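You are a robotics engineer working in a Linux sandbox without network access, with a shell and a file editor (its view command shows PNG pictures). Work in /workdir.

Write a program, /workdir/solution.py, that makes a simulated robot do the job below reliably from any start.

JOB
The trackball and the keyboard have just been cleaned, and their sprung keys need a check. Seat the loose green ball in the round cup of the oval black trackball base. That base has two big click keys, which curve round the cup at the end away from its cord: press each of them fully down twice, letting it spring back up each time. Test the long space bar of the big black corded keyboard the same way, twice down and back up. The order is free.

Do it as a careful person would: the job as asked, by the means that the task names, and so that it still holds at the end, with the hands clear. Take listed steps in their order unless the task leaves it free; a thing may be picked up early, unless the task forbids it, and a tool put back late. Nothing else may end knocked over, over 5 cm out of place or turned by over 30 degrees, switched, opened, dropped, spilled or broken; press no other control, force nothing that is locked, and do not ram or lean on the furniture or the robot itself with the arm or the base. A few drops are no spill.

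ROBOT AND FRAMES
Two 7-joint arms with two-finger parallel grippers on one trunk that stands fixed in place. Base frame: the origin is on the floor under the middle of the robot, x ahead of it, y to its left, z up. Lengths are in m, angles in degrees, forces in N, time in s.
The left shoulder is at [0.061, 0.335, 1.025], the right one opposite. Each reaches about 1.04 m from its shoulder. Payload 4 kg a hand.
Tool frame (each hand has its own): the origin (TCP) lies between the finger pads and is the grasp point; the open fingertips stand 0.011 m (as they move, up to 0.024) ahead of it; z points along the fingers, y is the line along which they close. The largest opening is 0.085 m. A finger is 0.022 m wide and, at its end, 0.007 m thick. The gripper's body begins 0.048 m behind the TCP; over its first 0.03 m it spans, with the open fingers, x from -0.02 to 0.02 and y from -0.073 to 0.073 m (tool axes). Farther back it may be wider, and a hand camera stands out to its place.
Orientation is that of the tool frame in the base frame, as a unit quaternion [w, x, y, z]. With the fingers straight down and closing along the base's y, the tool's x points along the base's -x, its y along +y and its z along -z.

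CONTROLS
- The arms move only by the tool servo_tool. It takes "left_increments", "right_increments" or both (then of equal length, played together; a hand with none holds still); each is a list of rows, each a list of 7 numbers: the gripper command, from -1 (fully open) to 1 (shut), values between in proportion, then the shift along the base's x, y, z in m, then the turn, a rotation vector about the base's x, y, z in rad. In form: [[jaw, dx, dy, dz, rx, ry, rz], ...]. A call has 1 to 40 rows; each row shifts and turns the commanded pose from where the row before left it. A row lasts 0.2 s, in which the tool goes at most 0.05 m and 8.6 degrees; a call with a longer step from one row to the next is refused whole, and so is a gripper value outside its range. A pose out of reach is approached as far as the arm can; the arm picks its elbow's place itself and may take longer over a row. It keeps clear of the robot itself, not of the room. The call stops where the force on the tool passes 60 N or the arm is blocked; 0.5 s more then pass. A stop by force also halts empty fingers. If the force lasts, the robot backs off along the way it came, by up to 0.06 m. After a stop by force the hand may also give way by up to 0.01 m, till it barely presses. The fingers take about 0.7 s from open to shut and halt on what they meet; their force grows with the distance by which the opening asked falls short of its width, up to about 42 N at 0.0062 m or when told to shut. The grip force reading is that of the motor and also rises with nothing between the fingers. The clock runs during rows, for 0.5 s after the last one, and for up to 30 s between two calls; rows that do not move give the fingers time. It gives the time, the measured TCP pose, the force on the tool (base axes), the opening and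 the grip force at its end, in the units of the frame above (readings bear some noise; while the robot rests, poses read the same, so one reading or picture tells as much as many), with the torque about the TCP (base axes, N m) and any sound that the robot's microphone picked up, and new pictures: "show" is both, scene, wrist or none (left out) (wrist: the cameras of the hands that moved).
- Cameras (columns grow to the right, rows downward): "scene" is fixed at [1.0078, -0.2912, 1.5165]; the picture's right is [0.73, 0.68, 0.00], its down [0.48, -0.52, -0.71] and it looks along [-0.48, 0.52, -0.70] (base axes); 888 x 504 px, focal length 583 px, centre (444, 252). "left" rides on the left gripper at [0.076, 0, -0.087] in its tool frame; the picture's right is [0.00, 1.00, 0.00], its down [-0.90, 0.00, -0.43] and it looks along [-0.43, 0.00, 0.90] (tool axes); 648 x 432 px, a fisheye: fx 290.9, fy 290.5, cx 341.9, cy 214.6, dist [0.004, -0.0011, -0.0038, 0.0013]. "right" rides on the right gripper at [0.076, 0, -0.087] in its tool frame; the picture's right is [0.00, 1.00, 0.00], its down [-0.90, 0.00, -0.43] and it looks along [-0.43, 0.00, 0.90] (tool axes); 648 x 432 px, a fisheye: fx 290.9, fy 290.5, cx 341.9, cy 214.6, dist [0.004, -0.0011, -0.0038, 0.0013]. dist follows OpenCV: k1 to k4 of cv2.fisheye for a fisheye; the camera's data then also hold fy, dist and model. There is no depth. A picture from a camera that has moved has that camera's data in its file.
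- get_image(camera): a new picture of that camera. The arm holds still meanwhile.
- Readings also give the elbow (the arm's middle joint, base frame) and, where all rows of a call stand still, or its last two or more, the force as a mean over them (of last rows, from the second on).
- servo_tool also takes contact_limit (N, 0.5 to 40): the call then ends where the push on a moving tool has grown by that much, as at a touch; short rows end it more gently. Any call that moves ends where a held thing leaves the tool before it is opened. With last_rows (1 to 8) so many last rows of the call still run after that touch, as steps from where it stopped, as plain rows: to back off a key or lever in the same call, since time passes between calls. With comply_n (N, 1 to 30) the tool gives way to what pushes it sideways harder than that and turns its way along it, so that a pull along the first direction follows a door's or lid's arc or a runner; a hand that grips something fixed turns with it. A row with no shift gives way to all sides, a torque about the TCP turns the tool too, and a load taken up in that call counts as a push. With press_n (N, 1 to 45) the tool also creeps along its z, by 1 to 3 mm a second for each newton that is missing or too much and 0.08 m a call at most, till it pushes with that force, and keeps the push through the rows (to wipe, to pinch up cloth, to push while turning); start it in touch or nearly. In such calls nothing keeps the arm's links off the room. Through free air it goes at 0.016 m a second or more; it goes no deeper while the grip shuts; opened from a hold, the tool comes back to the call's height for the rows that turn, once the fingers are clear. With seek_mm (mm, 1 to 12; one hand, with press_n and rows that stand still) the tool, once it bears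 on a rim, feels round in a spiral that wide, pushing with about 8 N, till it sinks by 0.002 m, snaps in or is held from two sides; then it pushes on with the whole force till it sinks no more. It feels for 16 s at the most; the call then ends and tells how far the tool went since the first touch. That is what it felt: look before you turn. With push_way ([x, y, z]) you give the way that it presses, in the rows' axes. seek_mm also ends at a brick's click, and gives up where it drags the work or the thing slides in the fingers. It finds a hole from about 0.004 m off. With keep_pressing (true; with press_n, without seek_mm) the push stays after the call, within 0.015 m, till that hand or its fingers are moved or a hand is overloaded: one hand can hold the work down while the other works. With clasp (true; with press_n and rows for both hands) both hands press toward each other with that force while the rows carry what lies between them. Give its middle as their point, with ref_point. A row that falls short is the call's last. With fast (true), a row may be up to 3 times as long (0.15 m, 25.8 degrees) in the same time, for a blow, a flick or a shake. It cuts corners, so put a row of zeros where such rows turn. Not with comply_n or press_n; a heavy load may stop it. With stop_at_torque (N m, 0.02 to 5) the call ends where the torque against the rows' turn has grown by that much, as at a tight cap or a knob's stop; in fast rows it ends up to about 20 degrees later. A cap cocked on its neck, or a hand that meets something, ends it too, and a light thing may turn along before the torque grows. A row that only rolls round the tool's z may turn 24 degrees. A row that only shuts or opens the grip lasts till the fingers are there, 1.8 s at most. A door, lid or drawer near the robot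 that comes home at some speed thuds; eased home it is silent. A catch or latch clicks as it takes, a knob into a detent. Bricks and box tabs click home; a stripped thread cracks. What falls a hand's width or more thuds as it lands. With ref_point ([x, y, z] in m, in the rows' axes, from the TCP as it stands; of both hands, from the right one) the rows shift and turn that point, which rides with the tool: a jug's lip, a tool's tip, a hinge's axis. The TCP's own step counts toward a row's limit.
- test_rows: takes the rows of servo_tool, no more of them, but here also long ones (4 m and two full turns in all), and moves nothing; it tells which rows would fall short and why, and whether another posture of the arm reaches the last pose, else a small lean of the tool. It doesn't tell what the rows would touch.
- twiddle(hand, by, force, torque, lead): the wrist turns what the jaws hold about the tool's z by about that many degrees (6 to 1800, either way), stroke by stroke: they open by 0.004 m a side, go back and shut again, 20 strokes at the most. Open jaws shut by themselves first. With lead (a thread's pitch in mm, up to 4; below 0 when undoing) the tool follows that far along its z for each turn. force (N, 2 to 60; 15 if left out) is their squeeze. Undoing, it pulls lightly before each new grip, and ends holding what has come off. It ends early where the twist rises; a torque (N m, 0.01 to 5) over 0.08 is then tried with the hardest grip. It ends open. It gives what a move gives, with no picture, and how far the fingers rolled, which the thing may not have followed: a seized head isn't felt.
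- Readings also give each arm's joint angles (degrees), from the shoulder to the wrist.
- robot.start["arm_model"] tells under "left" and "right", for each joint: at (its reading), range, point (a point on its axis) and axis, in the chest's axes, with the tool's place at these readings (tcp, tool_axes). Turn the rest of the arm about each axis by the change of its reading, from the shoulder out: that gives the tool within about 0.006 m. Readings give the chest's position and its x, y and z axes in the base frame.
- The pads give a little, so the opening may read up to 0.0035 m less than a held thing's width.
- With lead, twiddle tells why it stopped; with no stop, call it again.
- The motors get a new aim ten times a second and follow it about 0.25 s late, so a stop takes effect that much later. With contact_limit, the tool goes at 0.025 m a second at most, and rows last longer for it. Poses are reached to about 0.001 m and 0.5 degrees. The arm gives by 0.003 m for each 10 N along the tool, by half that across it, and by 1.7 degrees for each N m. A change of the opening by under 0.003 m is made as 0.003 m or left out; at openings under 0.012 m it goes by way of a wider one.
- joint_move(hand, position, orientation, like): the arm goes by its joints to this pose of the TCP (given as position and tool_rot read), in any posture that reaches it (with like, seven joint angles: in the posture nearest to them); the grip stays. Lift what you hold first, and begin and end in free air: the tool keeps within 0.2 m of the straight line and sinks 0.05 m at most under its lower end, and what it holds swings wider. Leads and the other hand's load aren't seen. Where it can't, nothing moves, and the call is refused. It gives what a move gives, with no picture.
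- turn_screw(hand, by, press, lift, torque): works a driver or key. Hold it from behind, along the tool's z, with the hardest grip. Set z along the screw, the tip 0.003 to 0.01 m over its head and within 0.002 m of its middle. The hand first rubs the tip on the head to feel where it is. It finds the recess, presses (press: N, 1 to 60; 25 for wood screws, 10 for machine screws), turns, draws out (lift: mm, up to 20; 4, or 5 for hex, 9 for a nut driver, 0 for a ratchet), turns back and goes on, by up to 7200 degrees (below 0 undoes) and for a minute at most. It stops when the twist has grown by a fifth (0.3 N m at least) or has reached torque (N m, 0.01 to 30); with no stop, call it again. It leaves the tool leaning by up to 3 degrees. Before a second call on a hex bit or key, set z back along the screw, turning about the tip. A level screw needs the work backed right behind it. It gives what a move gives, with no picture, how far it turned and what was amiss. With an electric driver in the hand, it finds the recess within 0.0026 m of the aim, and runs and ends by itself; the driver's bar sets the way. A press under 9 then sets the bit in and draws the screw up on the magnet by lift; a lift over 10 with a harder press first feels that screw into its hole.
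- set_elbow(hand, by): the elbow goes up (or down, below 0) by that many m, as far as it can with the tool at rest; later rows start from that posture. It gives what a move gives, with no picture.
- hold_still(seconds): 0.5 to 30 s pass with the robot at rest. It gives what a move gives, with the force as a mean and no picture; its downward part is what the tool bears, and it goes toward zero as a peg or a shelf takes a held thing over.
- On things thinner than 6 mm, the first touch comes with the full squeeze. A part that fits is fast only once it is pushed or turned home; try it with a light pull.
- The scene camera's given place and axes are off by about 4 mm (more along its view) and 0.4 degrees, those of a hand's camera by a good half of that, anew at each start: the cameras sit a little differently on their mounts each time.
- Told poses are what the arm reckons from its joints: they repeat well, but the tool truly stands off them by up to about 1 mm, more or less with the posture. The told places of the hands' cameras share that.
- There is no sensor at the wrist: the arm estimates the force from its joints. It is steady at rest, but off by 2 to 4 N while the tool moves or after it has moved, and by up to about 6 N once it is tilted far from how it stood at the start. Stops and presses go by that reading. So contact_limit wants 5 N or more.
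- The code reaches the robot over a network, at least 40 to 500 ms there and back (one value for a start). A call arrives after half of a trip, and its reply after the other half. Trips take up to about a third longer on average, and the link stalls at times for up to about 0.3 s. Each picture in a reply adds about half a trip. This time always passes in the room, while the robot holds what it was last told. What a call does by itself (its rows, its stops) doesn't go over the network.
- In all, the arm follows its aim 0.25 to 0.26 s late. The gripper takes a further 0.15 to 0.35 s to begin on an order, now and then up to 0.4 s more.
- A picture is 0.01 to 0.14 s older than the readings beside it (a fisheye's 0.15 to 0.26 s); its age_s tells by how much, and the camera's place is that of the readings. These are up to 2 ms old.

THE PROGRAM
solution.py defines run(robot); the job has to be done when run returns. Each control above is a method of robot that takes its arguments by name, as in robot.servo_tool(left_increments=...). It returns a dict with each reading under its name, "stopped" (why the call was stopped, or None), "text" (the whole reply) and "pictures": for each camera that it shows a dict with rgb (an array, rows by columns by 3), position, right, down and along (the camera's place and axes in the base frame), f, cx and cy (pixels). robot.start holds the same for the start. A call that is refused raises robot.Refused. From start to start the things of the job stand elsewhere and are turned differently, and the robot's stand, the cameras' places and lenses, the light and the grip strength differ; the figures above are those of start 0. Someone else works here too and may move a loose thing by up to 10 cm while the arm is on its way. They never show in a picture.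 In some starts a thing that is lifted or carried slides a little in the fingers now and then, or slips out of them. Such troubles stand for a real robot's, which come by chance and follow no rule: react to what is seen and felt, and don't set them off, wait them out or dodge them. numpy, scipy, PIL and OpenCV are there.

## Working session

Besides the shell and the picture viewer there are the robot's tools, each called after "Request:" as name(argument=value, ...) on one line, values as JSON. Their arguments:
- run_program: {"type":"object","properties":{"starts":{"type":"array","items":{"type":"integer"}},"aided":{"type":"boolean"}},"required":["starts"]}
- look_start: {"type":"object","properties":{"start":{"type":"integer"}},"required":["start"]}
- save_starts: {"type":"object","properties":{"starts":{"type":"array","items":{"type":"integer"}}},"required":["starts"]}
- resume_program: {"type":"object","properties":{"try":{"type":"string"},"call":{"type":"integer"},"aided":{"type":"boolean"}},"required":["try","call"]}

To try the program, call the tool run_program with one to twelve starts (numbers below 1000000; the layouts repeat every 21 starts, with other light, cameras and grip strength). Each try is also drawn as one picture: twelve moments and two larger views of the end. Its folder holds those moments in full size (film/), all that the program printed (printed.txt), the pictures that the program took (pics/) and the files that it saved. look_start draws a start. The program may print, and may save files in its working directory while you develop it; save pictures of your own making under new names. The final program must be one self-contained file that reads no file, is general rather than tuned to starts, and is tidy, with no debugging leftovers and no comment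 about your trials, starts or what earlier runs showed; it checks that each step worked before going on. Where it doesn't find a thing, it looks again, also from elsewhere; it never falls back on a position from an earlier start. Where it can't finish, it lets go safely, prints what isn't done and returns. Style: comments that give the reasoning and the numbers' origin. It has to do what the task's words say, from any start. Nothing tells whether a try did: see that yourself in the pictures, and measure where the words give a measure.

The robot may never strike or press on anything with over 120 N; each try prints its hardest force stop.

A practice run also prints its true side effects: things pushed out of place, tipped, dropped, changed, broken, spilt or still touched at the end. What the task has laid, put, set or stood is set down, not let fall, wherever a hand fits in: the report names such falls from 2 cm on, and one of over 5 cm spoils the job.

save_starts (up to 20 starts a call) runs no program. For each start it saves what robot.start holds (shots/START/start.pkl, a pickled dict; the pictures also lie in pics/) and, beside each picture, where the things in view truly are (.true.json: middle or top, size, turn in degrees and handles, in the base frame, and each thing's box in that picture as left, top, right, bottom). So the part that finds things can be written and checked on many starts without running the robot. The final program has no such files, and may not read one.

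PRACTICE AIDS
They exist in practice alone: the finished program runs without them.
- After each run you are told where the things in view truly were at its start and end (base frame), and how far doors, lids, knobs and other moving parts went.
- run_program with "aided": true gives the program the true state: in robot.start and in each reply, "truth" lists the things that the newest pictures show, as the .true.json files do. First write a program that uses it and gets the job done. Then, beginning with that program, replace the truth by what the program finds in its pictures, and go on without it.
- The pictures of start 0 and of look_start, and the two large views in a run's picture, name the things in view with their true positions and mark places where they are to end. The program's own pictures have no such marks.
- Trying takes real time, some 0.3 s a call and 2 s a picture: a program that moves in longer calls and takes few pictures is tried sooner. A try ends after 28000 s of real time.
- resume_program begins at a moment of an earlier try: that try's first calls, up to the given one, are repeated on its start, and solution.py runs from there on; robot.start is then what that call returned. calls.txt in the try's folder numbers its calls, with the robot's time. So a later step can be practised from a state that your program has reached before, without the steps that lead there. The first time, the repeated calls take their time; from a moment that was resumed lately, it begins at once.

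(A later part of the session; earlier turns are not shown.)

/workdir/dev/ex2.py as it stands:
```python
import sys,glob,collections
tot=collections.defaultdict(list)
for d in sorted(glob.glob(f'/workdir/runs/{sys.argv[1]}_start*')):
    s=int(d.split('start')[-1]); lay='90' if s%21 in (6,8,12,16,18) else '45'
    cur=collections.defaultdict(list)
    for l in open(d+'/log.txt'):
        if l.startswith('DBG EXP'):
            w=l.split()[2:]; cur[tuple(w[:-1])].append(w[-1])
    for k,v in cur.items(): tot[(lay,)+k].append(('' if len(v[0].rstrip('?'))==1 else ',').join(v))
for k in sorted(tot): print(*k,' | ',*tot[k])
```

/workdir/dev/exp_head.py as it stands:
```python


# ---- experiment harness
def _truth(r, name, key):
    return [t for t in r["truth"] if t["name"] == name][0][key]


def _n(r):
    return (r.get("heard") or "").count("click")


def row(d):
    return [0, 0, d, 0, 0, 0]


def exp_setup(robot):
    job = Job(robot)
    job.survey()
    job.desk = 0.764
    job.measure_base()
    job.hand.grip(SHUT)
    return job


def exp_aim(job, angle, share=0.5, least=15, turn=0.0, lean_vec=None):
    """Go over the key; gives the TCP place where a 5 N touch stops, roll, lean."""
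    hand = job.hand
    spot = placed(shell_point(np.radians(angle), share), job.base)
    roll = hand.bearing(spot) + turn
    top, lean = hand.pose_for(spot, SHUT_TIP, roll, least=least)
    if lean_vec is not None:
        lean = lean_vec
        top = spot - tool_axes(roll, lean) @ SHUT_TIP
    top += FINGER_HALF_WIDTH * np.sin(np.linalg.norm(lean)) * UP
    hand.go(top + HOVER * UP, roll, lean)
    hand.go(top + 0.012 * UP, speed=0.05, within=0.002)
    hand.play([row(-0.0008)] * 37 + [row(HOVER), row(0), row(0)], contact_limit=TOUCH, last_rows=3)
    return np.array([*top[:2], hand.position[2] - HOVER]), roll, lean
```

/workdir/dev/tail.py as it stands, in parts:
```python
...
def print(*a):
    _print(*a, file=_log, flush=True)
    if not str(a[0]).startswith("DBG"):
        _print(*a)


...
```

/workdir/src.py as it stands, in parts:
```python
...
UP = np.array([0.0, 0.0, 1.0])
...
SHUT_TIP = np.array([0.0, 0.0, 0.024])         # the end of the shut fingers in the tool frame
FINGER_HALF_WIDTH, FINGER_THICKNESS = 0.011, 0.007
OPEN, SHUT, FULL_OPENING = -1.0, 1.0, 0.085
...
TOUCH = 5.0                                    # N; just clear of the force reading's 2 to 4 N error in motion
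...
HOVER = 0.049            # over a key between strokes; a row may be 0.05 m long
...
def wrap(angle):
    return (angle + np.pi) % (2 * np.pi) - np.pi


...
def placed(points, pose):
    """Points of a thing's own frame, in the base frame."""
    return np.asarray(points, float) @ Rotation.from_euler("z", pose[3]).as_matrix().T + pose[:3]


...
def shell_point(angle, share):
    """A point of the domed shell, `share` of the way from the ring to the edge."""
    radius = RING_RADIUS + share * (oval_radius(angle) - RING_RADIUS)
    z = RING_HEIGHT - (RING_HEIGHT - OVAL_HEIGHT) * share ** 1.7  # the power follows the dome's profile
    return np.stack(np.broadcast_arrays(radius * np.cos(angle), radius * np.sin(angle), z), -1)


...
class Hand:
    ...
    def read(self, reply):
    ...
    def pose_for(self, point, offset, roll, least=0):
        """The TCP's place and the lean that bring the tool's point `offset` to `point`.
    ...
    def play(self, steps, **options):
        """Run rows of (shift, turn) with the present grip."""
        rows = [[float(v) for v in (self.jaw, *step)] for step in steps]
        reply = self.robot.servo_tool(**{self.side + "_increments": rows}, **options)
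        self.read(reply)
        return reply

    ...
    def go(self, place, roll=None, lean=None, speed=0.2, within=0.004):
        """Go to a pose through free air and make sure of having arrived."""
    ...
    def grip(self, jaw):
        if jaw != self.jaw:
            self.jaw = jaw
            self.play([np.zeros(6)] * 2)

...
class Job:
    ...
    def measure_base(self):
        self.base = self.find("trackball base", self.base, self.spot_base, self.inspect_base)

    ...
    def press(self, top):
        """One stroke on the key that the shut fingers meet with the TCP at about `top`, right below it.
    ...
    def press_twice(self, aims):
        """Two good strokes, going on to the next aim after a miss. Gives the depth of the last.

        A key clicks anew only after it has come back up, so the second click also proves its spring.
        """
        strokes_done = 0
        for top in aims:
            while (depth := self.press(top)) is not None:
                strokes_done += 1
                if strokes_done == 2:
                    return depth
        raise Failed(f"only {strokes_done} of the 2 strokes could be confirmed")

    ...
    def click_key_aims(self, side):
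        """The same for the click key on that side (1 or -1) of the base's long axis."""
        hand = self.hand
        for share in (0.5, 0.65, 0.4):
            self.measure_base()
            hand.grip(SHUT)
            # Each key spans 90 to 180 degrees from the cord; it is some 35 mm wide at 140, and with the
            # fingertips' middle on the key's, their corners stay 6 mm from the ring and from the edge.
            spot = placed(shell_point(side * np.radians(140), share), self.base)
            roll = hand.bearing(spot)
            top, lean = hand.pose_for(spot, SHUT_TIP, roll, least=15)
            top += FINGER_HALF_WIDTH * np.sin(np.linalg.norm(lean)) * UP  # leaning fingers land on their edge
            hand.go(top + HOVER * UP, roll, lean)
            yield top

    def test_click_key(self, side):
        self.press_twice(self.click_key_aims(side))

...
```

```bash
cd /workdir; python3 - <<'EOF'
s=open('src.py').read()
a=s.index("        for share in (0.5, 0.65, 0.4):")
b=s.index("    def test_click_key(self, side):")
s=s[:a]+'''        for angle in side * np.radians([140, 150, 130]):  # from the cord; a key spans 90 to 180, some 35 mm wide
            self.measure_base()
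            hand.grip(SHUT)
            # Fingertips that skid make the key chatter. They hold best with their width along its slope, and
            # about halfway out; on a key that faces the arm, farther out, where it is as steep as they lean.
            bearing = hand.bearing(self.base)
            downhill = self.base[3] + angle - bearing
            spot = placed(shell_point(angle, 0.45 + 0.3 * max(0, -np.cos(downhill))), self.base)
            roll = bearing + wrap(2 * downhill) / 2  # the nearer of the two rolls, half a turn apart
            top, lean = hand.pose_for(spot, SHUT_TIP, roll, least=15)
            top += 0.004 * UP  # they land flat, or on a corner up to 9 mm sooner
            hand.go(top + HOVER * UP, roll, lean)
            yield top

'''+s[b:]
old='''        """Two good strokes, going on to the next aim after a miss. Gives the depth of the last.

        A key clicks anew only after it has come back up, so the second click also proves its spring.
        """'''
assert old in s
s=s.replace(old,'''        """Two good strokes, going on to the next aim after a miss. Gives the depth of the last.

        The finger leaves the key altogether after each; a key that stuck down would not click again.
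        """''')
s=s.replace("FINGER_HALF_WIDTH, FINGER_THICKNESS = 0.011, 0.007","FINGER_THICKNESS = 0.007")
open('src.py','w').write(s)
EOF
grep -n FINGER_HALF src.py
cat > dev/exp10.py <<'EOF'


def run(robot):
    job = exp_setup(robot)
    hand = job.hand
    rng = np.random.default_rng(int(abs(hand.position[0]) * 1e4))
    for rep in range(3):
        for side in (1, -1):
            for name, top in zip(("a140", "a150"), job.click_key_aims(side)):
                depth = job.press(top)
                if depth is None:
                    continue
                low = top - depth * UP
                print("DBG AIM", side, name, round(depth * 1000, 1), np.degrees([hand.roll - hand.bearing(top), np.linalg.norm(hand.lean)]).round())
                for _ in range(16):
                    hand.go(low + (0.005 + rng.uniform(0, 0.0016)) * UP, speed=0.12, within=0.002)
                    r = hand.play([row(-0.0008)] * 25 + [row(HOVER), row(0), row(0)], contact_limit=TOUCH, last_rows=3)
                    print("DBG EXP", side, name, "%d%s" % (_n(r), "" if "a touch" in r["text"] else "?"))
EOF
cat src.py dev/exp_head.py dev/exp10.py dev/tail.py > solution.py
```

```text
(no output)
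```

Request:
run_program(starts=[35,5,19,18], aided=true)

```text
start 35: the program ran to its end; ended at 1214 s after 473 calls; force stops 0; side effects: none; picture: runs/031_start35/film.png
truly, at the start (base frame, m): trackball ball middle [0.382, 0.447, 0.791], turned -129.0 degrees; trackball cup top [0.923, 0.172, 0.775], turned -45.0 degrees; right click key middle [0.913, 0.127, 0.783], slid to -0.0 (shut 0.0, open 0.001); left click key middle [0.877, 0.173, 0.783], slid to -0.0 (shut 0.0, open 0.001); space key middle [0.522, 0.43, 0.788], slid to -0.0 (shut 0.0, open 0.004); alt key middle [0.473, 0.482, 0.788], slid to -0.0 (shut 0.0, open 0.004); letter c key middle [0.508, 0.473, 0.789], slid to -0.0 (shut 0.0, open 0.004); letter v key middle [0.521, 0.459, 0.789], slid to -0.0 (shut 0.0, open 0.004); letter x key middle [0.495, 0.487, 0.789], slid to -0.0 (shut 0.0, open 0.004); letter b key middle [0.535, 0.445, 0.789], slid to -0.0 (shut 0.0, open 0.004); letter z key middle [0.482, 0.5, 0.789], slid to -0.0 (shut 0.0, open 0.004); letter f key middle [0.529, 0.479, 0.79], slid to -0.0 (shut 0.0, open 0.004); system key middle [0.457, 0.499, 0.788], slid to -0.0 (shut 0.0, open 0.004); letter d key middle [0.516, 0.493, 0.79], slid to -0.0 (shut 0.0, open 0.004); letter n key middle [0.548, 0.431, 0.789], slid to -0.0 (shut 0.0, open 0.004); letter g key middle [0.542, 0.465, 0.79], slid to -0.0 (shut 0.0, open 0.004)
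truly, at the end (base frame, m): trackball ball middle [0.383, 0.446, 0.791], turned -129.0 degrees; trackball cup top [0.929, 0.172, 0.775], turned -44.0 degrees; right click key middle [0.92, 0.127, 0.783], slid to -0.0 (shut 0.0, open 0.001); left click key middle [0.883, 0.173, 0.783], slid to -0.0 (shut 0.0, open 0.001); space key middle [0.523, 0.43, 0.788], slid to -0.0 (shut 0.0, open 0.004); trackball base middle [0.939, 0.181, 0.78], turned -51.0 degrees; wrist rest middle [0.814, 0.082, 0.769], turned -52.0 degrees; row seven pad one middle [0.992, 0.075, 0.778], slid to -0.0 (shut 0.0, open 0.002); row six pad one middle [1.015, 0.092, 0.778], slid to -0.0 (shut 0.0, open 0.002); row seven pad two middle [1.006, 0.056, 0.778], slid to -0.0 (shut 0.0, open 0.002); row six pad two middle [1.029, 0.072, 0.778], slid to -0.0 (shut 0.0, open 0.002); row five pad one middle [1.038, 0.108, 0.778], slid to -0.0 (shut 0.0, open 0.002); row seven pad three middle [1.021, 0.036, 0.778], slid to -0.0 (shut 0.0, open 0.002); row five pad two middle [1.052, 0.089, 0.778], slid to -0.0 (shut 0.0, open 0.002); row six pad three middle [1.043, 0.052, 0.778], slid to -0.0 (shut 0.0, open 0.002); row four pad one middle [1.061, 0.125, 0.778], slid to -0.0 (shut 0.0, open 0.002)
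truly, parts that move: right click key slides from 0 (shut) to 1 (open) mm: -0 at the start, -0 to -0 on the way, -0 at the end; left click key slides from 0 (shut) to 1 (open) mm: -0 at the start, -0 to -0 on the way, -0 at the end; space key slides from 0 (shut) to 4 (open) mm: -0 at the start, -0 to -0 on the way, -0 at the end; alt key slides from 0 (shut) to 4 (open) mm: -0 at the start, -0 to -0 on the way, -0 at the end; letter c key slides from 0 (shut) to 4 (open) mm: -0 at the start, -0 to -0 on the way, -0 at the end; letter v key slides from 0 (shut) to 4 (open) mm: -0 at the start, -0 to -0 on the way, -0 at the end; letter x key slides from 0 (shut) to 4 (open) mm: -0 at the start, -0 to -0 on the way, -0 at the end; letter b key slides from 0 (shut) to 4 (open) mm: -0 at the start, -0 to -0 on the way, -0 at the end

start 5: the program ran to its end; ended at 1273 s after 474 calls; force stops 0; side effects: none; picture: runs/031_start5/film.png
truly, at the start (base frame, m): trackball ball middle [0.484, 0.282, 0.791], turned -170.0 degrees; trackball cup top [0.888, 0.137, 0.775], turned -45.0 degrees; right click key middle [0.877, 0.091, 0.783], slid to -0.0 (shut 0.0, open 0.001); left click key middle [0.841, 0.138, 0.783], slid to -0.0 (shut 0.0, open 0.001); space key middle [0.487, 0.395, 0.788], slid to -0.0 (shut 0.0, open 0.004); second alt key middle [0.536, 0.343, 0.788], slid to -0.0 (shut 0.0, open 0.004); letter m key middle [0.525, 0.382, 0.789], slid to -0.0 (shut 0.0, open 0.004); letter n key middle [0.512, 0.396, 0.789], slid to -0.0 (shut 0.0, open 0.004); comma key middle [0.538, 0.368, 0.789], slid to -0.0 (shut 0.0, open 0.004); function key middle [0.552, 0.326, 0.788], slid to -0.0 (shut 0.0, open 0.004); letter b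 key middle [0.499, 0.41, 0.789], slid to -0.0 (shut 0.0, open 0.004); dot key middle [0.552, 0.355, 0.789], slid to -0.0 (shut 0.0, open 0.004); letter v key middle [0.486, 0.424, 0.789], slid to -0.0 (shut 0.0, open 0.004); slash key middle [0.565, 0.341, 0.789], slid to -0.0 (shut 0.0, open 0.004); letter j key middle [0.533, 0.402, 0.79], slid to -0.0 (shut 0.0, open 0.004); letter k key middle [0.546, 0.389, 0.79], slid to -0.0 (shut 0.0, open 0.004)
truly, at the end (base frame, m): trackball cup top [0.894, 0.137, 0.775], turned -44.0 degrees; right click key middle [0.884, 0.092, 0.783], slid to -0.0 (shut 0.0, open 0.001); left click key middle [0.847, 0.137, 0.783], slid to -0.0 (shut 0.0, open 0.001); space key middle [0.488, 0.394, 0.788], slid to -0.0 (shut 0.0, open 0.004); trackball base middle [0.904, 0.145, 0.78], turned -51.0 degrees; wrist rest middle [0.779, 0.047, 0.769], turned -52.0 degrees; row seven pad one middle [0.957, 0.04, 0.778], slid to -0.0 (shut 0.0, open 0.002); row six pad one middle [0.98, 0.057, 0.778], slid to -0.0 (shut 0.0, open 0.002); row seven pad two middle [0.971, 0.021, 0.778], slid to -0.0 (shut 0.0, open 0.002); row five pad one middle [1.003, 0.073, 0.778], slid to -0.0 (shut 0.0, open 0.002); row six pad two middle [0.994, 0.037, 0.778], slid to -0.0 (shut 0.0, open 0.002); row seven pad three middle [0.985, 0.001, 0.778], slid to -0.0 (shut 0.0, open 0.002); row five pad two middle [1.017, 0.054, 0.778], slid to -0.0 (shut 0.0, open 0.002); row six pad three middle [1.008, 0.018, 0.778], slid to -0.0 (shut 0.0, open 0.002); row four pad one middle [1.026, 0.09, 0.778], slid to -0.0 (shut 0.0, open 0.002); row seven pad four middle [0.999, -0.019, 0.778], slid to -0.0 (shut 0.0, open 0.002)
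truly, parts that move: right click key slides from 0 (shut) to 1 (open) mm: -0 at the start, -0 to -0 on the way, -0 at the end; left click key slides from 0 (shut) to 1 (open) mm: -0 at the start, -0 to -0 on the way, -0 at the end; space key slides from 0 (shut) to 4 (open) mm: -0 at the start, -0 to -0 on the way, -0 at the end; second alt key slides from 0 (shut) to 4 (open) mm: -0 at the start, -0 to -0 on the way, -0 at the end; letter m key slides from 0 (shut) to 4 (open) mm: -0 at the start, -0 to -0 on the way, -0 at the end; letter n key slides from 0 (shut) to 4 (open) mm: -0 at the start, -0 to -0 on the way, -0 at the end; comma key slides from 0 (shut) to 4 (open) mm: -0 at the start, -0 to -0 on the way, -0 at the end; function key slides from 0 (shut) to 4 (open) mm: -0 at the start, -0 to -0 on the way, -0 at the end

start 19: the program ran to its end; ended at 1324 s after 474 calls; force stops 0; side effects: none; picture: runs/031_start19/film.png
truly, at the start (base frame, m): trackball ball middle [0.376, 0.48, 0.791], turned -175.0 degrees; trackball cup top [0.923, 0.101, 0.775], turned -45.0 degrees; right click key middle [0.913, 0.056, 0.783], slid to -0.0 (shut 0.0, open 0.001); left click key middle [0.877, 0.102, 0.783], slid to -0.0 (shut 0.0, open 0.001); space key middle [0.522, 0.36, 0.788], slid to -0.0 (shut 0.0, open 0.004); letter x key middle [0.495, 0.416, 0.789], slid to -0.0 (shut 0.0, open 0.004); alt key middle [0.473, 0.412, 0.788], slid to -0.0 (shut 0.0, open 0.004); letter c key middle [0.508, 0.402, 0.789], slid to -0.0 (shut 0.0, open 0.004); letter z key middle [0.482, 0.43, 0.789], slid to -0.0 (shut 0.0, open 0.004); letter d key middle [0.515, 0.422, 0.79], slid to -0.0 (shut 0.0, open 0.004); letter s key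 middle [0.502, 0.436, 0.79], slid to -0.0 (shut 0.0, open 0.004); system key middle [0.457, 0.429, 0.788], slid to -0.0 (shut 0.0, open 0.004); letter v key middle [0.521, 0.388, 0.789], slid to -0.0 (shut 0.0, open 0.004); letter f key middle [0.529, 0.408, 0.79], slid to -0.0 (shut 0.0, open 0.004); letter a key middle [0.489, 0.45, 0.79], slid to -0.0 (shut 0.0, open 0.004); letter e key middle [0.526, 0.439, 0.791], slid to -0.0 (shut 0.0, open 0.004)
truly, at the end (base frame, m): trackball ball middle [0.377, 0.479, 0.791], turned -175.0 degrees; trackball cup top [0.929, 0.102, 0.775], turned -44.0 degrees; right click key middle [0.919, 0.057, 0.783], slid to -0.0 (shut 0.0, open 0.001); left click key middle [0.882, 0.102, 0.783], slid to -0.0 (shut 0.0, open 0.001); space key middle [0.523, 0.359, 0.788], slid to -0.0 (shut 0.0, open 0.004); trackball base middle [0.939, 0.11, 0.78], turned -51.0 degrees; wrist rest middle [0.814, 0.012, 0.769], turned -52.0 degrees; row seven pad one middle [0.992, 0.005, 0.778], slid to -0.0 (shut 0.0, open 0.002); row six pad one middle [1.015, 0.022, 0.778], slid to -0.0 (shut 0.0, open 0.002); row seven pad two middle [1.006, -0.015, 0.778], slid to -0.0 (shut 0.0, open 0.002); row five pad one middle [1.038, 0.038, 0.778], slid to -0.0 (shut 0.0, open 0.002); row six pad two middle [1.029, 0.002, 0.778], slid to -0.0 (shut 0.0, open 0.002); row seven pad three middle [1.021, -0.034, 0.778], slid to -0.0 (shut 0.0, open 0.002); row five pad two middle [1.052, 0.018, 0.778], slid to -0.0 (shut 0.0, open 0.002); row six pad three middle [1.044, -0.018, 0.778], slid to -0.0 (shut 0.0, open 0.002); row four pad one middle [1.061, 0.055, 0.778], slid to -0.0 (shut 0.0, open 0.002)
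truly, parts that move: right click key slides from 0 (shut) to 1 (open) mm: -0 at the start, -0 to -0 on the way, -0 at the end; left click key slides from 0 (shut) to 1 (open) mm: -0 at the start, -0 to -0 on the way, -0 at the end; space key slides from 0 (shut) to 4 (open) mm: -0 at the start, -0 to -0 on the way, -0 at the end; letter x key slides from 0 (shut) to 4 (open) mm: -0 at the start, -0 to -0 on the way, -0 at the end; alt key slides from 0 (shut) to 4 (open) mm: -0 at the start, -0 to -0 on the way, -0 at the end; letter c key slides from 0 (shut) to 4 (open) mm: -0 at the start, -0 to -0 on the way, -0 at the end; letter z key slides from 0 (shut) to 4 (open) mm: -0 at the start, -0 to -0 on the way, -0 at the end; letter d key slides from 0 (shut) to 4 (open) mm: -0 at the start, -0 to -0 on the way, -0 at the end

start 18: the program ran to its end; ended at 1270 s after 473 calls; force stops 0; side effects: none; picture: runs/031_start18/film.png
truly, at the start (base frame, m): trackball ball middle [0.499, 0.078, 0.791], turned 71.0 degrees; trackball cup top [0.674, -0.531, 0.775], turned -90.0 degrees; right click key middle [0.635, -0.556, 0.783], slid to -0.0 (shut 0.0, open 0.001); left click key middle [0.642, -0.498, 0.783], slid to -0.0 (shut 0.0, open 0.001); space key middle [0.574, -0.065, 0.788], slid to -0.0 (shut 0.0, open 0.004); letter b key middle [0.593, -0.063, 0.789], slid to -0.0 (shut 0.0, open 0.004); letter n key middle [0.592, -0.082, 0.789], slid to -0.0 (shut 0.0, open 0.004); letter v key middle [0.593, -0.044, 0.789], slid to -0.0 (shut 0.0, open 0.004); letter m key middle [0.592, -0.101, 0.789], slid to -0.0 (shut 0.0, open 0.004); letter c key middle [0.594, -0.025, 0.789], slid to -0.0 (shut 0.0, open 0.004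); letter h key middle [0.612, -0.073, 0.79], slid to -0.0 (shut 0.0, open 0.004); letter g key middle [0.612, -0.054, 0.79], slid to -0.0 (shut 0.0, open 0.004); letter j key middle [0.611, -0.092, 0.79], slid to -0.0 (shut 0.0, open 0.004); letter f key middle [0.613, -0.035, 0.79], slid to -0.0 (shut 0.0, open 0.004); comma key middle [0.591, -0.12, 0.789], slid to -0.0 (shut 0.0, open 0.004); letter x key middle [0.594, -0.006, 0.789], slid to -0.0 (shut 0.0, open 0.004)
truly, at the end (base frame, m): trackball ball middle [0.499, 0.078, 0.791], turned 71.0 degrees; trackball cup top [0.68, -0.534, 0.775], turned -90.0 degrees; right click key middle [0.641, -0.558, 0.783], slid to -0.0 (shut 0.0, open 0.001); left click key middle [0.647, -0.5, 0.783], slid to -0.0 (shut 0.0, open 0.001); space key middle [0.574, -0.065, 0.788], slid to -0.0 (shut 0.0, open 0.004); trackball base middle [0.693, -0.535, 0.78], turned -97.0 degrees; wrist rest middle [0.534, -0.516, 0.769], turned -97.0 degrees; row seven pad one middle [0.655, -0.648, 0.778], slid to -0.0 (shut 0.0, open 0.002); row six pad one middle [0.683, -0.653, 0.778], slid to -0.0 (shut 0.0, open 0.002); row seven pad two middle [0.651, -0.672, 0.778], slid to -0.0 (shut 0.0, open 0.002); row six pad two middle [0.679, -0.677, 0.778], slid to -0.0 (shut 0.0, open 0.002); row five pad one middle [0.711, -0.657, 0.778], slid to -0.0 (shut 0.0, open 0.002); row seven pad three middle [0.647, -0.696, 0.778], slid to -0.0 (shut 0.0, open 0.002); row five pad two middle [0.707, -0.681, 0.778], slid to -0.0 (shut 0.0, open 0.002); row six pad three middle [0.675, -0.701, 0.778], slid to -0.0 (shut 0.0, open 0.002); row four pad one middle [0.739, -0.662, 0.778], slid to -0.0 (shut 0.0, open 0.002)
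truly, parts that move: right click key slides from 0 (shut) to 1 (open) mm: -0 at the start, -0 to -0 on the way, -0 at the end; left click key slides from 0 (shut) to 1 (open) mm: -0 at the start, -0 to -0 on the way, -0 at the end; space key slides from 0 (shut) to 4 (open) mm: -0 at the start, -0 to -0 on the way, -0 at the end; letter b key slides from 0 (shut) to 4 (open) mm: -0 at the start, -0 to -0 on the way, -0 at the end; letter n key slides from 0 (shut) to 4 (open) mm: -0 at the start, -0 to -0 on the way, -0 at the end; letter v key slides from 0 (shut) to 4 (open) mm: -0 at the start, -0 to -0 on the way, -0 at the end; letter m key slides from 0 (shut) to 4 (open) mm: -0 at the start, -0 to -0 on the way, -0 at the end; letter c key slides from 0 (shut) to 4 (open) mm: -0 at the start, -0 to -0 on the way, -0 at the end
```

```bash
cd /workdir; python3 dev/ex2.py 031; grep -h "DBG AIM" runs/031_start{35,18}/log.txt | cut -c9- | tr '\n' ';'
```

```text
45 -1 a140  |  111111111111111111111111111111111111111111111111 111111111111111111111111111111111111111111111111 111111111111111112211211111111111111111112211111
45 -1 a150  |  111111111111111111211211111111111111121211111111 111111111111111111121111111111111111111111111111 111111211111111111111111111112111111111121111111
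45 1 a140  |  111111111111111111111111112221111111111111111111 111111111411111111112111111111111111111121111121 111111111111111111111111111111111111111111111111
45 1 a150  |  111111121111111111111111111111111111111111111111 111211111111111111111111211111111111111211111111 112121111111111121211121111211211111242112111111
90 -1 a140  |  111111111111111111111111111112211111111121111111
90 -1 a150  |  111111111111111111111111111121111111111111111111
90 1 a140  |  111111111121111111111111111111111111111111111111
90 1 a150  |  111131111111111111111111111111111111111111111111
1 a140 5.6 [11. 22.];1 a150 5.4 [22. 22.];-1 a140 1.6 [-86.  34.];-1 a150 3.3 [84. 32.];1 a140 4.9 [11. 22.];1 a150 5.9 [22. 23.];-1 a140 1.9 [92. 34.];-1 a150 1.9 [84. 32.];1 a140 5.1 [12. 23.];1 a150 5.7 [22. 23.];-1 a140 0.2 [-86.  35.];-1 a150 2.8 [83. 32.];1 a140 3.3 [-33.  15.];1 a150 4.2 [-23.  15.];-1 a140 2.7 [54. 15.];-1 a150 3.4 [43. 15.];1 a140 3.0 [-33.  15.];1 a150 3.9 [-23.  15.];-1 a140 2.1 [54. 15.];-1 a150 3.1 [44. 15.];1 a140 3.5 [-33.  15.];1 a150 4.0 [-22.  15.];-1 a140 2.8 [54. 15.];-1 a150 3.9 [44. 15.];
```

```bash
cd /workdir && cat mk.sh && wc -l src.py && sed -n 1,330p src.py
```

```text
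cat /workdir/src.py /workdir/dev/tail.py > /workdir/solution.py
949 src.py
"""Seat the trackball's ball and press its two click keys and the keyboard's space bar twice each.

Order: space bar, click keys, ball. The keyboard comes first because its lettering calibrates the hand
camera and touching the bar gives the desk's height; the ball comes last so that nothing disturbs it.
Lengths are in m and angles in rad. A pose is (x, y, z, yaw) in the base frame.
"""
import itertools

import cv2
import numpy as np
from scipy import ndimage
from scipy.optimize import least_squares, minimize
from scipy.spatial import cKDTree
from scipy.spatial.transform import Rotation

UP = np.array([0.0, 0.0, 1.0])

# The robot, from its data sheet.
CAMERA_MOUNT = np.array([0.076, 0.0, -0.087])  # hand camera in the tool frame
FINGERS_IN_CAMERA = np.array([0.0, -0.43, 0.9])  # the tool's z in that camera's axes (right, down, along)
SHUT_TIP = np.array([0.0, 0.0, 0.024])         # the end of the shut fingers in the tool frame
FINGER_THICKNESS = 0.007
OPEN, SHUT, FULL_OPENING = -1.0, 1.0, 0.085
MAX_ROWS = 40                                  # of one call
TOUCH = 5.0                                    # N; just clear of the force reading's 2 to 4 N error in motion

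# The things, by their measured dimensions. Heights count from the surface they stand on.
BALL_RADIUS = 0.0275
# Keyboard frame: origin in the middle of the space bar's top, x along the bar, y toward the back rows.
KEY_PITCH = 0.019
KEY_SLOPE = 0.056                              # the key tops rise by 3.2 degrees toward the back
LEGEND_SHIFT = 0.0014                          # the lettering sits this far behind a key's middle
SPACE_HEIGHT, SPACE_TRAVEL = 0.029, 0.004
KEYBOARD_LOW, KEYBOARD_HIGH = np.array([-0.135, -0.018]), np.array([0.303, 0.116])  # corners of the case
# Trackball frame: origin on the desk under the cup, x toward the cord.
CUP_RADIUS, RIM_HEIGHT, CUP_FLOOR = 0.029, 0.036, 0.011
RING_RADIUS, RING_HEIGHT = 0.0357, 0.031       # the seam between the cup's ring and the domed shell
OVAL_AXES, OVAL_SHIFT, OVAL_HEIGHT = (0.092, 0.064), 0.011, 0.014  # the shell's outer edge

USUAL_DESK = 0.75        # only the level on which the first search begins; the true one is measured
SEARCH_RANGE = 0.9       # round the middle of a picture; about an arm's reach
HOVER = 0.049            # over a key between strokes; a row may be 0.05 m long
HELD = np.array([0.0, 0.0, 0.008])  # the ball's middle in the tool frame: the pads reach 1 cm past it
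TRAVEL_HEIGHT = 0.11     # of the TCP over the desk between steps: the fingertips pass well over all three things


class Failed(Exception):
    """A step that could not be done or confirmed."""


# ---------------------------------------------------------------------------------------------- geometry

def wrap(angle):
    return (angle + np.pi) % (2 * np.pi) - np.pi


def heading(angle):
    return np.array([np.cos(angle), np.sin(angle), 0.0])


def placed(points, pose):
    """Points of a thing's own frame, in the base frame."""
    return np.asarray(points, float) @ Rotation.from_euler("z", pose[3]).as_matrix().T + pose[:3]


def seen_from(pose, points):
    """Points of the base frame, in a thing's own frame."""
    return (np.asarray(points, float) - pose[:3]) @ Rotation.from_euler("z", pose[3]).as_matrix()


def peaks(score, spacing, least):
    """Rows and columns of the local maxima above `least`, best first."""
    rows, cols = np.nonzero((score == ndimage.maximum_filter(score, spacing)) & (score > least))
    order = np.argsort(-score[rows, cols])
    return rows[order], cols[order]


class View:
    """One picture with its camera's geometry (pinhole or OpenCV fisheye).

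    `error` is the camera's mounting error in its own axes: a shift, then a rotation vector.
    """

    def __init__(self, picture, error=np.zeros(6)):
        self.picture = picture
        self.rgb = np.asarray(picture["rgb"], np.float32)
        self.focal = np.array([picture["f"], picture.get("fy", picture["f"])], float)
        self.centre = np.array([picture["cx"], picture["cy"]], float)
        self.dist = picture["dist"] if picture.get("model") == "fisheye" else None
        self.correct(error)

    def correct(self, error):
        told = np.array([self.picture[k] for k in ("right", "down", "along")], float)
        self.position = np.array(self.picture["position"], float) + error[:3] @ told
        self.axes = Rotation.from_rotvec(error[3:]).as_matrix().T @ told

    def _stretch(self, angle):
        return 1 + sum(k * angle ** (2 * i + 2) for i, k in enumerate(self.dist))

    def project(self, points):
        local = (np.asarray(points, float) - self.position) @ self.axes.T
        side, depth = local[..., :2], local[..., 2:]
        if self.dist is None:
            return self.centre + self.focal * side / np.maximum(depth, 1e-3)
        radius = np.linalg.norm(side, axis=-1, keepdims=True) + 1e-12
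        angle = np.arctan2(radius, depth)
        return self.centre + self.focal * side / radius * angle * self._stretch(angle)

    def rays(self, pixels):
        side = (np.asarray(pixels, float) - self.centre) / self.focal
        radius = np.linalg.norm(side, axis=-1, keepdims=True) + 1e-12
        if self.dist is None:
            angle = np.arctan(radius)
        else:
            angle = radius / self._stretch(radius / self._stretch(radius))
        return np.concatenate([side / radius * np.sin(angle), np.cos(angle)], -1) @ self.axes

    def at_height(self, points, z):
        """Where the sight lines through these points pass the height z."""
        way = np.asarray(points, float) - self.position
        return self.position + way * (z - self.position[2]) / way[..., 2:]

    def aim(self, z):
        """Where the middle of the picture lies at the height z."""
        return self.at_height(self.position + self.axes[2], z)

    def from_above(self, middle, half, cell):
        """The picture as a map of the level square round `middle`: colours, places, and what is in view."""
        x, y = np.meshgrid(*[np.arange(-half, half, cell)] * 2)
        places = np.asarray(middle, float) + np.stack([x, y, np.zeros_like(x)], -1)
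        pixels = self.project(places).astype(np.float32)
        flat = cv2.remap(self.rgb, pixels[..., 0], pixels[..., 1], cv2.INTER_LINEAR,
                         borderMode=cv2.BORDER_REPLICATE)
        return flat, places, np.all((pixels > 3) & (pixels < np.array(self.rgb.shape[1::-1]) - 4), axis=-1)


# ------------------------------------------------------------------------------------ finding the keyboard

def legend_layout():
    """The lettering of a full-size ANSI keyboard (every key but the blank space bar) in its own frame."""
    def keys(first, count, step=1.0):
        return [first + step * i for i in range(count)]
    # Row -> middles of its keys, in key widths from the left edge; the space bar's is at 6.875.
    rows = {0: keys(0.625, 3, 1.25) + keys(10.625, 4, 1.25) + keys(15.75, 3) + [19.5, 21],
            0.5: [22],
            1: [1.125] + keys(2.75, 10) + [13.625, 16.75] + keys(19, 3),
            2: [0.875] + keys(2.25, 11) + [13.875] + keys(19, 3),
            2.5: [22],
            3: [0.75] + keys(2, 12) + [14.25] + keys(15.75, 3) + keys(19, 3),
            4: keys(0.5, 13) + [14] + keys(15.75, 3) + keys(19, 4),
            5.25: [0.5] + keys(2.5, 4) + keys(7, 4) + keys(11.5, 4) + keys(15.75, 3)}
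    return np.array([[(x - 6.875) * KEY_PITCH, y * KEY_PITCH + LEGEND_SHIFT, y * KEY_PITCH * KEY_SLOPE]
                     for y, xs in rows.items() for x in xs])


LEGENDS = legend_layout()
# Of the 103 legends. A laptop's keys, which lack the number pad and lie otherwise, match about half.
ENOUGH_LEGENDS = 76


def legend_spots(view, middle, half, cell):
    """White marks of a letter's size (about 6 mm) on a dark ground, as points on the level of `middle`."""
    flat, places, seen = view.from_above(middle, half, cell)
    white = flat.min(axis=2)
    mark, around = (cv2.GaussianBlur(white, (0, 0), size / cell) for size in (0.0028, 0.007))
    ground = ndimage.minimum_filter(mark, int(KEY_PITCH / cell))
    rows, cols = peaks((mark - around) * (seen & (mark > 1.6 * ground)), int(0.012 / cell) | 1, 4)
    return places[rows[:1500], cols[:1500]]


def fit_legends(view, spots, pose):
    """Pull the layout onto the spots. Gives the pose, the legends that found a spot, and their spots."""
    tree, level = cKDTree(spots[:, :2]), spots[0, 2]
    for tolerance in (0.007, 0.005, 0.004, 0.004):  # under half a key, so no legend takes its neighbour's
        gaps, nearest = tree.query(view.at_height(placed(LEGENDS, pose), level)[:, :2])
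        legends, matches = LEGENDS[gaps < tolerance], spots[nearest[gaps < tolerance]]
        if len(legends) < 10:
            break
        pose = least_squares(lambda p: 1000 * (view.at_height(placed(legends, p), level) - matches).ravel(),
                             pose, loss="soft_l1", x_scale=0.01).x
    return pose, legends, matches


def find_keyboard(view, middle, half):
    """The pose at which most legends match, searched round `middle`, and how many do."""
    best, most = None, 0
    spots = legend_spots(view, middle, half, 0.002)
    if len(spots) < 30:
        return best, most
    # Along the rows the spots repeat at 1, 2 and 3 pitches. The repeat's direction gives the yaw, and
    # its length, against the true pitch, how far the keys lie above or below the level of the map.
    pairs = cKDTree(spots).query_pairs(3.9 * KEY_PITCH, output_type="ndarray")
    gaps = (spots[pairs[:, 0]] - spots[pairs[:, 1]])[:, :2]
    tree = cKDTree(np.vstack([gaps, -gaps]))
    pitch, yaw = np.meshgrid(KEY_PITCH * np.exp(np.arange(-0.25, 0.25, 0.01)), np.radians(np.arange(0, 180, 0.5)))
    step = pitch[..., None] * np.stack([np.cos(yaw), np.sin(yaw)], -1)
    votes = sum(tree.query_ball_point(k * step, 0.002, return_length=True) for k in (1, 2, 3))
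    votes = ndimage.gaussian_filter(votes.astype(float), 1.5, mode=("wrap", "nearest"))
    for repeat in list(zip(*peaks(votes, 9, 15)))[:6]:
        z = view.position[2] + (middle[2] - view.position[2]) * KEY_PITCH / pitch[repeat]
        for turn in (yaw[repeat], yaw[repeat] - np.pi):
            # Each pairing of a spot with a legend votes for a place of the space bar, in 3 mm cells.
            origins = view.at_height(spots, z)[:, None] - placed(LEGENDS, np.array([0, 0, 0, turn]))
            origins = origins.reshape(-1, 3)[:, :2]
            corner = origins.min(axis=0)
            cells = ((origins - corner) / 0.003).astype(int)
            counts = np.zeros(cells.max(axis=0) + 1, np.float32)
            np.add.at(counts, tuple(cells.T), 1)
            for cell in list(zip(*peaks(cv2.GaussianBlur(counts, (0, 0), 1), 5, 1)))[:3]:
                guess = np.array([*(corner + 0.003 * (np.array(cell) + 0.5)), z - LEGENDS[:, 2].mean(), turn])
                pose, legends, _ = fit_legends(view, spots, guess)
                if len(legends) > most:
                    best, most = pose, len(legends)
    # A fit that is off by whole keys along the rows still matches two thirds, so try those shifts too.
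    for shift in (-2, -1, 1, 2) if most else ():
        guess = np.array([*placed([shift * KEY_PITCH, 0, 0], best), best[3]])
        pose, legends, _ = fit_legends(view, spots, guess)
        if len(legends) > most:
            best, most = pose, len(legends)
    return best, most


def calibrate(views, pose):
    """The keyboard's pose and the hand camera's mounting error, from views with the hand turned differently.

    The error turns with the hand and the keyboard does not, which tells the two apart. Both are None
    if a view doesn't show the lettering at about this pose.
    """
    sightings = []
    for view in views:
        spots = legend_spots(view, placed(LEGENDS.mean(axis=0), pose), 0.26, 0.0006)
        _, legends, matches = fit_legends(view, spots, pose)
        if len(legends) < 30:
            return None, None
        sightings.append((view, legends, view.project(matches)))
    expected = np.array([0.0025] * 3 + [0.005] * 3)  # the size of the error that the data sheet gives

    def misfit(x):
        pixels = []
        for view, legends, seen in sightings:
            view.correct(x[4:])
            pixels.append((view.project(placed(legends, x[:4])) - seen).ravel())
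        return np.concatenate(pixels + [3 * x[4:] / expected])
    x = least_squares(misfit, np.concatenate([pose, np.zeros(6)]), loss="soft_l1", x_scale=0.01).x
    return x[:4], x[4:]


def keyboard_still_at(view, pose):
    """Whether the part of the lettering that this view shows fits the pose as well as it fits anywhere."""
    middle = placed(LEGENDS.mean(axis=0), pose)
    spots = legend_spots(view, middle, 0.35, 0.002)
    if len(spots) < 30:
        return False
    fitted, legends, _ = fit_legends(view, spots, pose)
    print("DBG still", fitted - pose, len(legends), find_keyboard(view, middle, 0.35)[1])
    return (np.linalg.norm(fitted[:2] - pose[:2]) < 0.004  # of the 6 mm that the fingers may be off
            and len(legends) >= max(30, 0.9 * find_keyboard(view, middle, 0.35)[1]))


# ---------------------------------------------------------------------------------------- finding the ball

def greenness(rgb):
    """How far green exceeds red and blue, as a share of itself, so that the light level drops out."""
    smooth = cv2.GaussianBlur(rgb, (0, 0), 0.8)
    return (smooth[..., 1] - np.maximum(smooth[..., 0], smooth[..., 2])) / (smooth[..., 1] + 15)


def green_outlines(view):
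    """The outlines of the green patches, each cut halfway between its own colour and its ground's."""
    green = greenness(view.rgb)
    seeds, _ = ndimage.label(green > 0.115)  # the ball's green is about 0.2; grey under a colour cast, below 0.1
    for label, box in enumerate(ndimage.find_objects(seeds), 1):
        box = tuple(slice(max(s.start - 8, 0), s.stop + 8) for s in box)
        seed, near = seeds[box] == label, green[box]
        if seed.sum() < 40 or np.percentile(near[seed], 75) < 0.14:
            continue
        patches, _ = ndimage.label(near > (np.median(near[seed]) + np.median(near[~seed])) / 2)
        patch = (patches == 1 + np.argmax(np.bincount(patches[seed], minlength=2)[1:])).astype(np.uint8)
        for outline in cv2.findContours(patch, cv2.RETR_EXTERNAL, cv2.CHAIN_APPROX_NONE)[0]:
            yield outline[:, 0] + [box[1].start, box[0].start]


def find_balls(view):
    """Round green patches as (the ball's middle, judged by its size; share of the circle seen), roundest first."""
    found, pixel = [], 1 / view.focal[0]
    for outline in green_outlines(view):
        # The sight lines round a ball form a cone. Fingers and highlights bite into the outline, so of
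        # many cones through three lines take the one that has most lines on it and few outside it.
        rays = view.rays(outline)
        picks = rays[np.random.default_rng(0).integers(len(rays), size=(300, 3))]
        axes = np.cross(picks[:, 1] - picks[:, 0], picks[:, 2] - picks[:, 0])
        axes *= np.sign(axes @ rays[0])[:, None] / (np.linalg.norm(axes, axis=1, keepdims=True) + 1e-12)
        halves = np.arccos(np.clip((axes * picks[:, 0]).sum(axis=1), -1, 1))[:, None]
        beyond = (np.arccos(np.clip(axes @ rays.T, -1, 1)) - halves) / (0.8 * pixel + 0.015 * halves)
        on = np.abs(beyond) < 1
        rim = rays[on[np.argmax((on.sum(axis=1) - (beyond > 2).sum(axis=1)) * (halves[:, 0] < 0.5))]]
        if len(rim) < 12:
            continue
        axis = np.linalg.lstsq(rim, np.ones(len(rim)), rcond=None)[0]
        half, axis = np.arccos(min(1.0, 1 / np.linalg.norm(axis))), axis / np.linalg.norm(axis)
        # A flat green thing has an arc or two on some circle; only a ball has its outline on it all round.
        rim = rays[np.abs(np.arccos(np.clip(rays @ axis, -1, 1)) - half) < 0.8 * pixel + 0.015 * half]
        across = np.linalg.svd(axis[None])[2][1:] @ rim.T
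        roundness = len(set(np.floor(np.arctan2(*across) / (2 * np.pi) * 20) % 20)) / 20
        if half > 5 * pixel and roundness > 0.3:
            found.append((view.position + axis * BALL_RADIUS / np.sin(half), roundness))
    return sorted(found, key=lambda f: -f[1])


def balls_on_desk(view, desk):
    """The middles of the green balls whose size fits one lying on or just over the desk."""
    for middle, roundness in find_balls(view):
        # From afar the size gives the distance only to a fifth; from close by it shows if the ball lies on something.
        lying = view.at_height(middle, desk + BALL_RADIUS)
        distance = np.linalg.norm(lying - view.position)
        if roundness > 0.6 and np.linalg.norm(middle - lying) < max(0.05, 0.22 * distance):
            yield middle if distance < 0.3 and middle[2] > lying[2] + 0.008 else lying


# ------------------------------------------------------------------------------- finding the trackball base

def oval_radius(angle):
    """The distance from the cup's axis to the shell's edge in that direction."""
    c, s = np.cos(angle) / OVAL_AXES[0], np.sin(angle) / OVAL_AXES[1]
    k, q = OVAL_SHIFT / OVAL_AXES[0], c * c + s * s
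    return (k * c + np.sqrt(k * k * c * c + q * (1 - k * k))) / q


def shell_point(angle, share):
    """A point of the domed shell, `share` of the way from the ring to the edge."""
```

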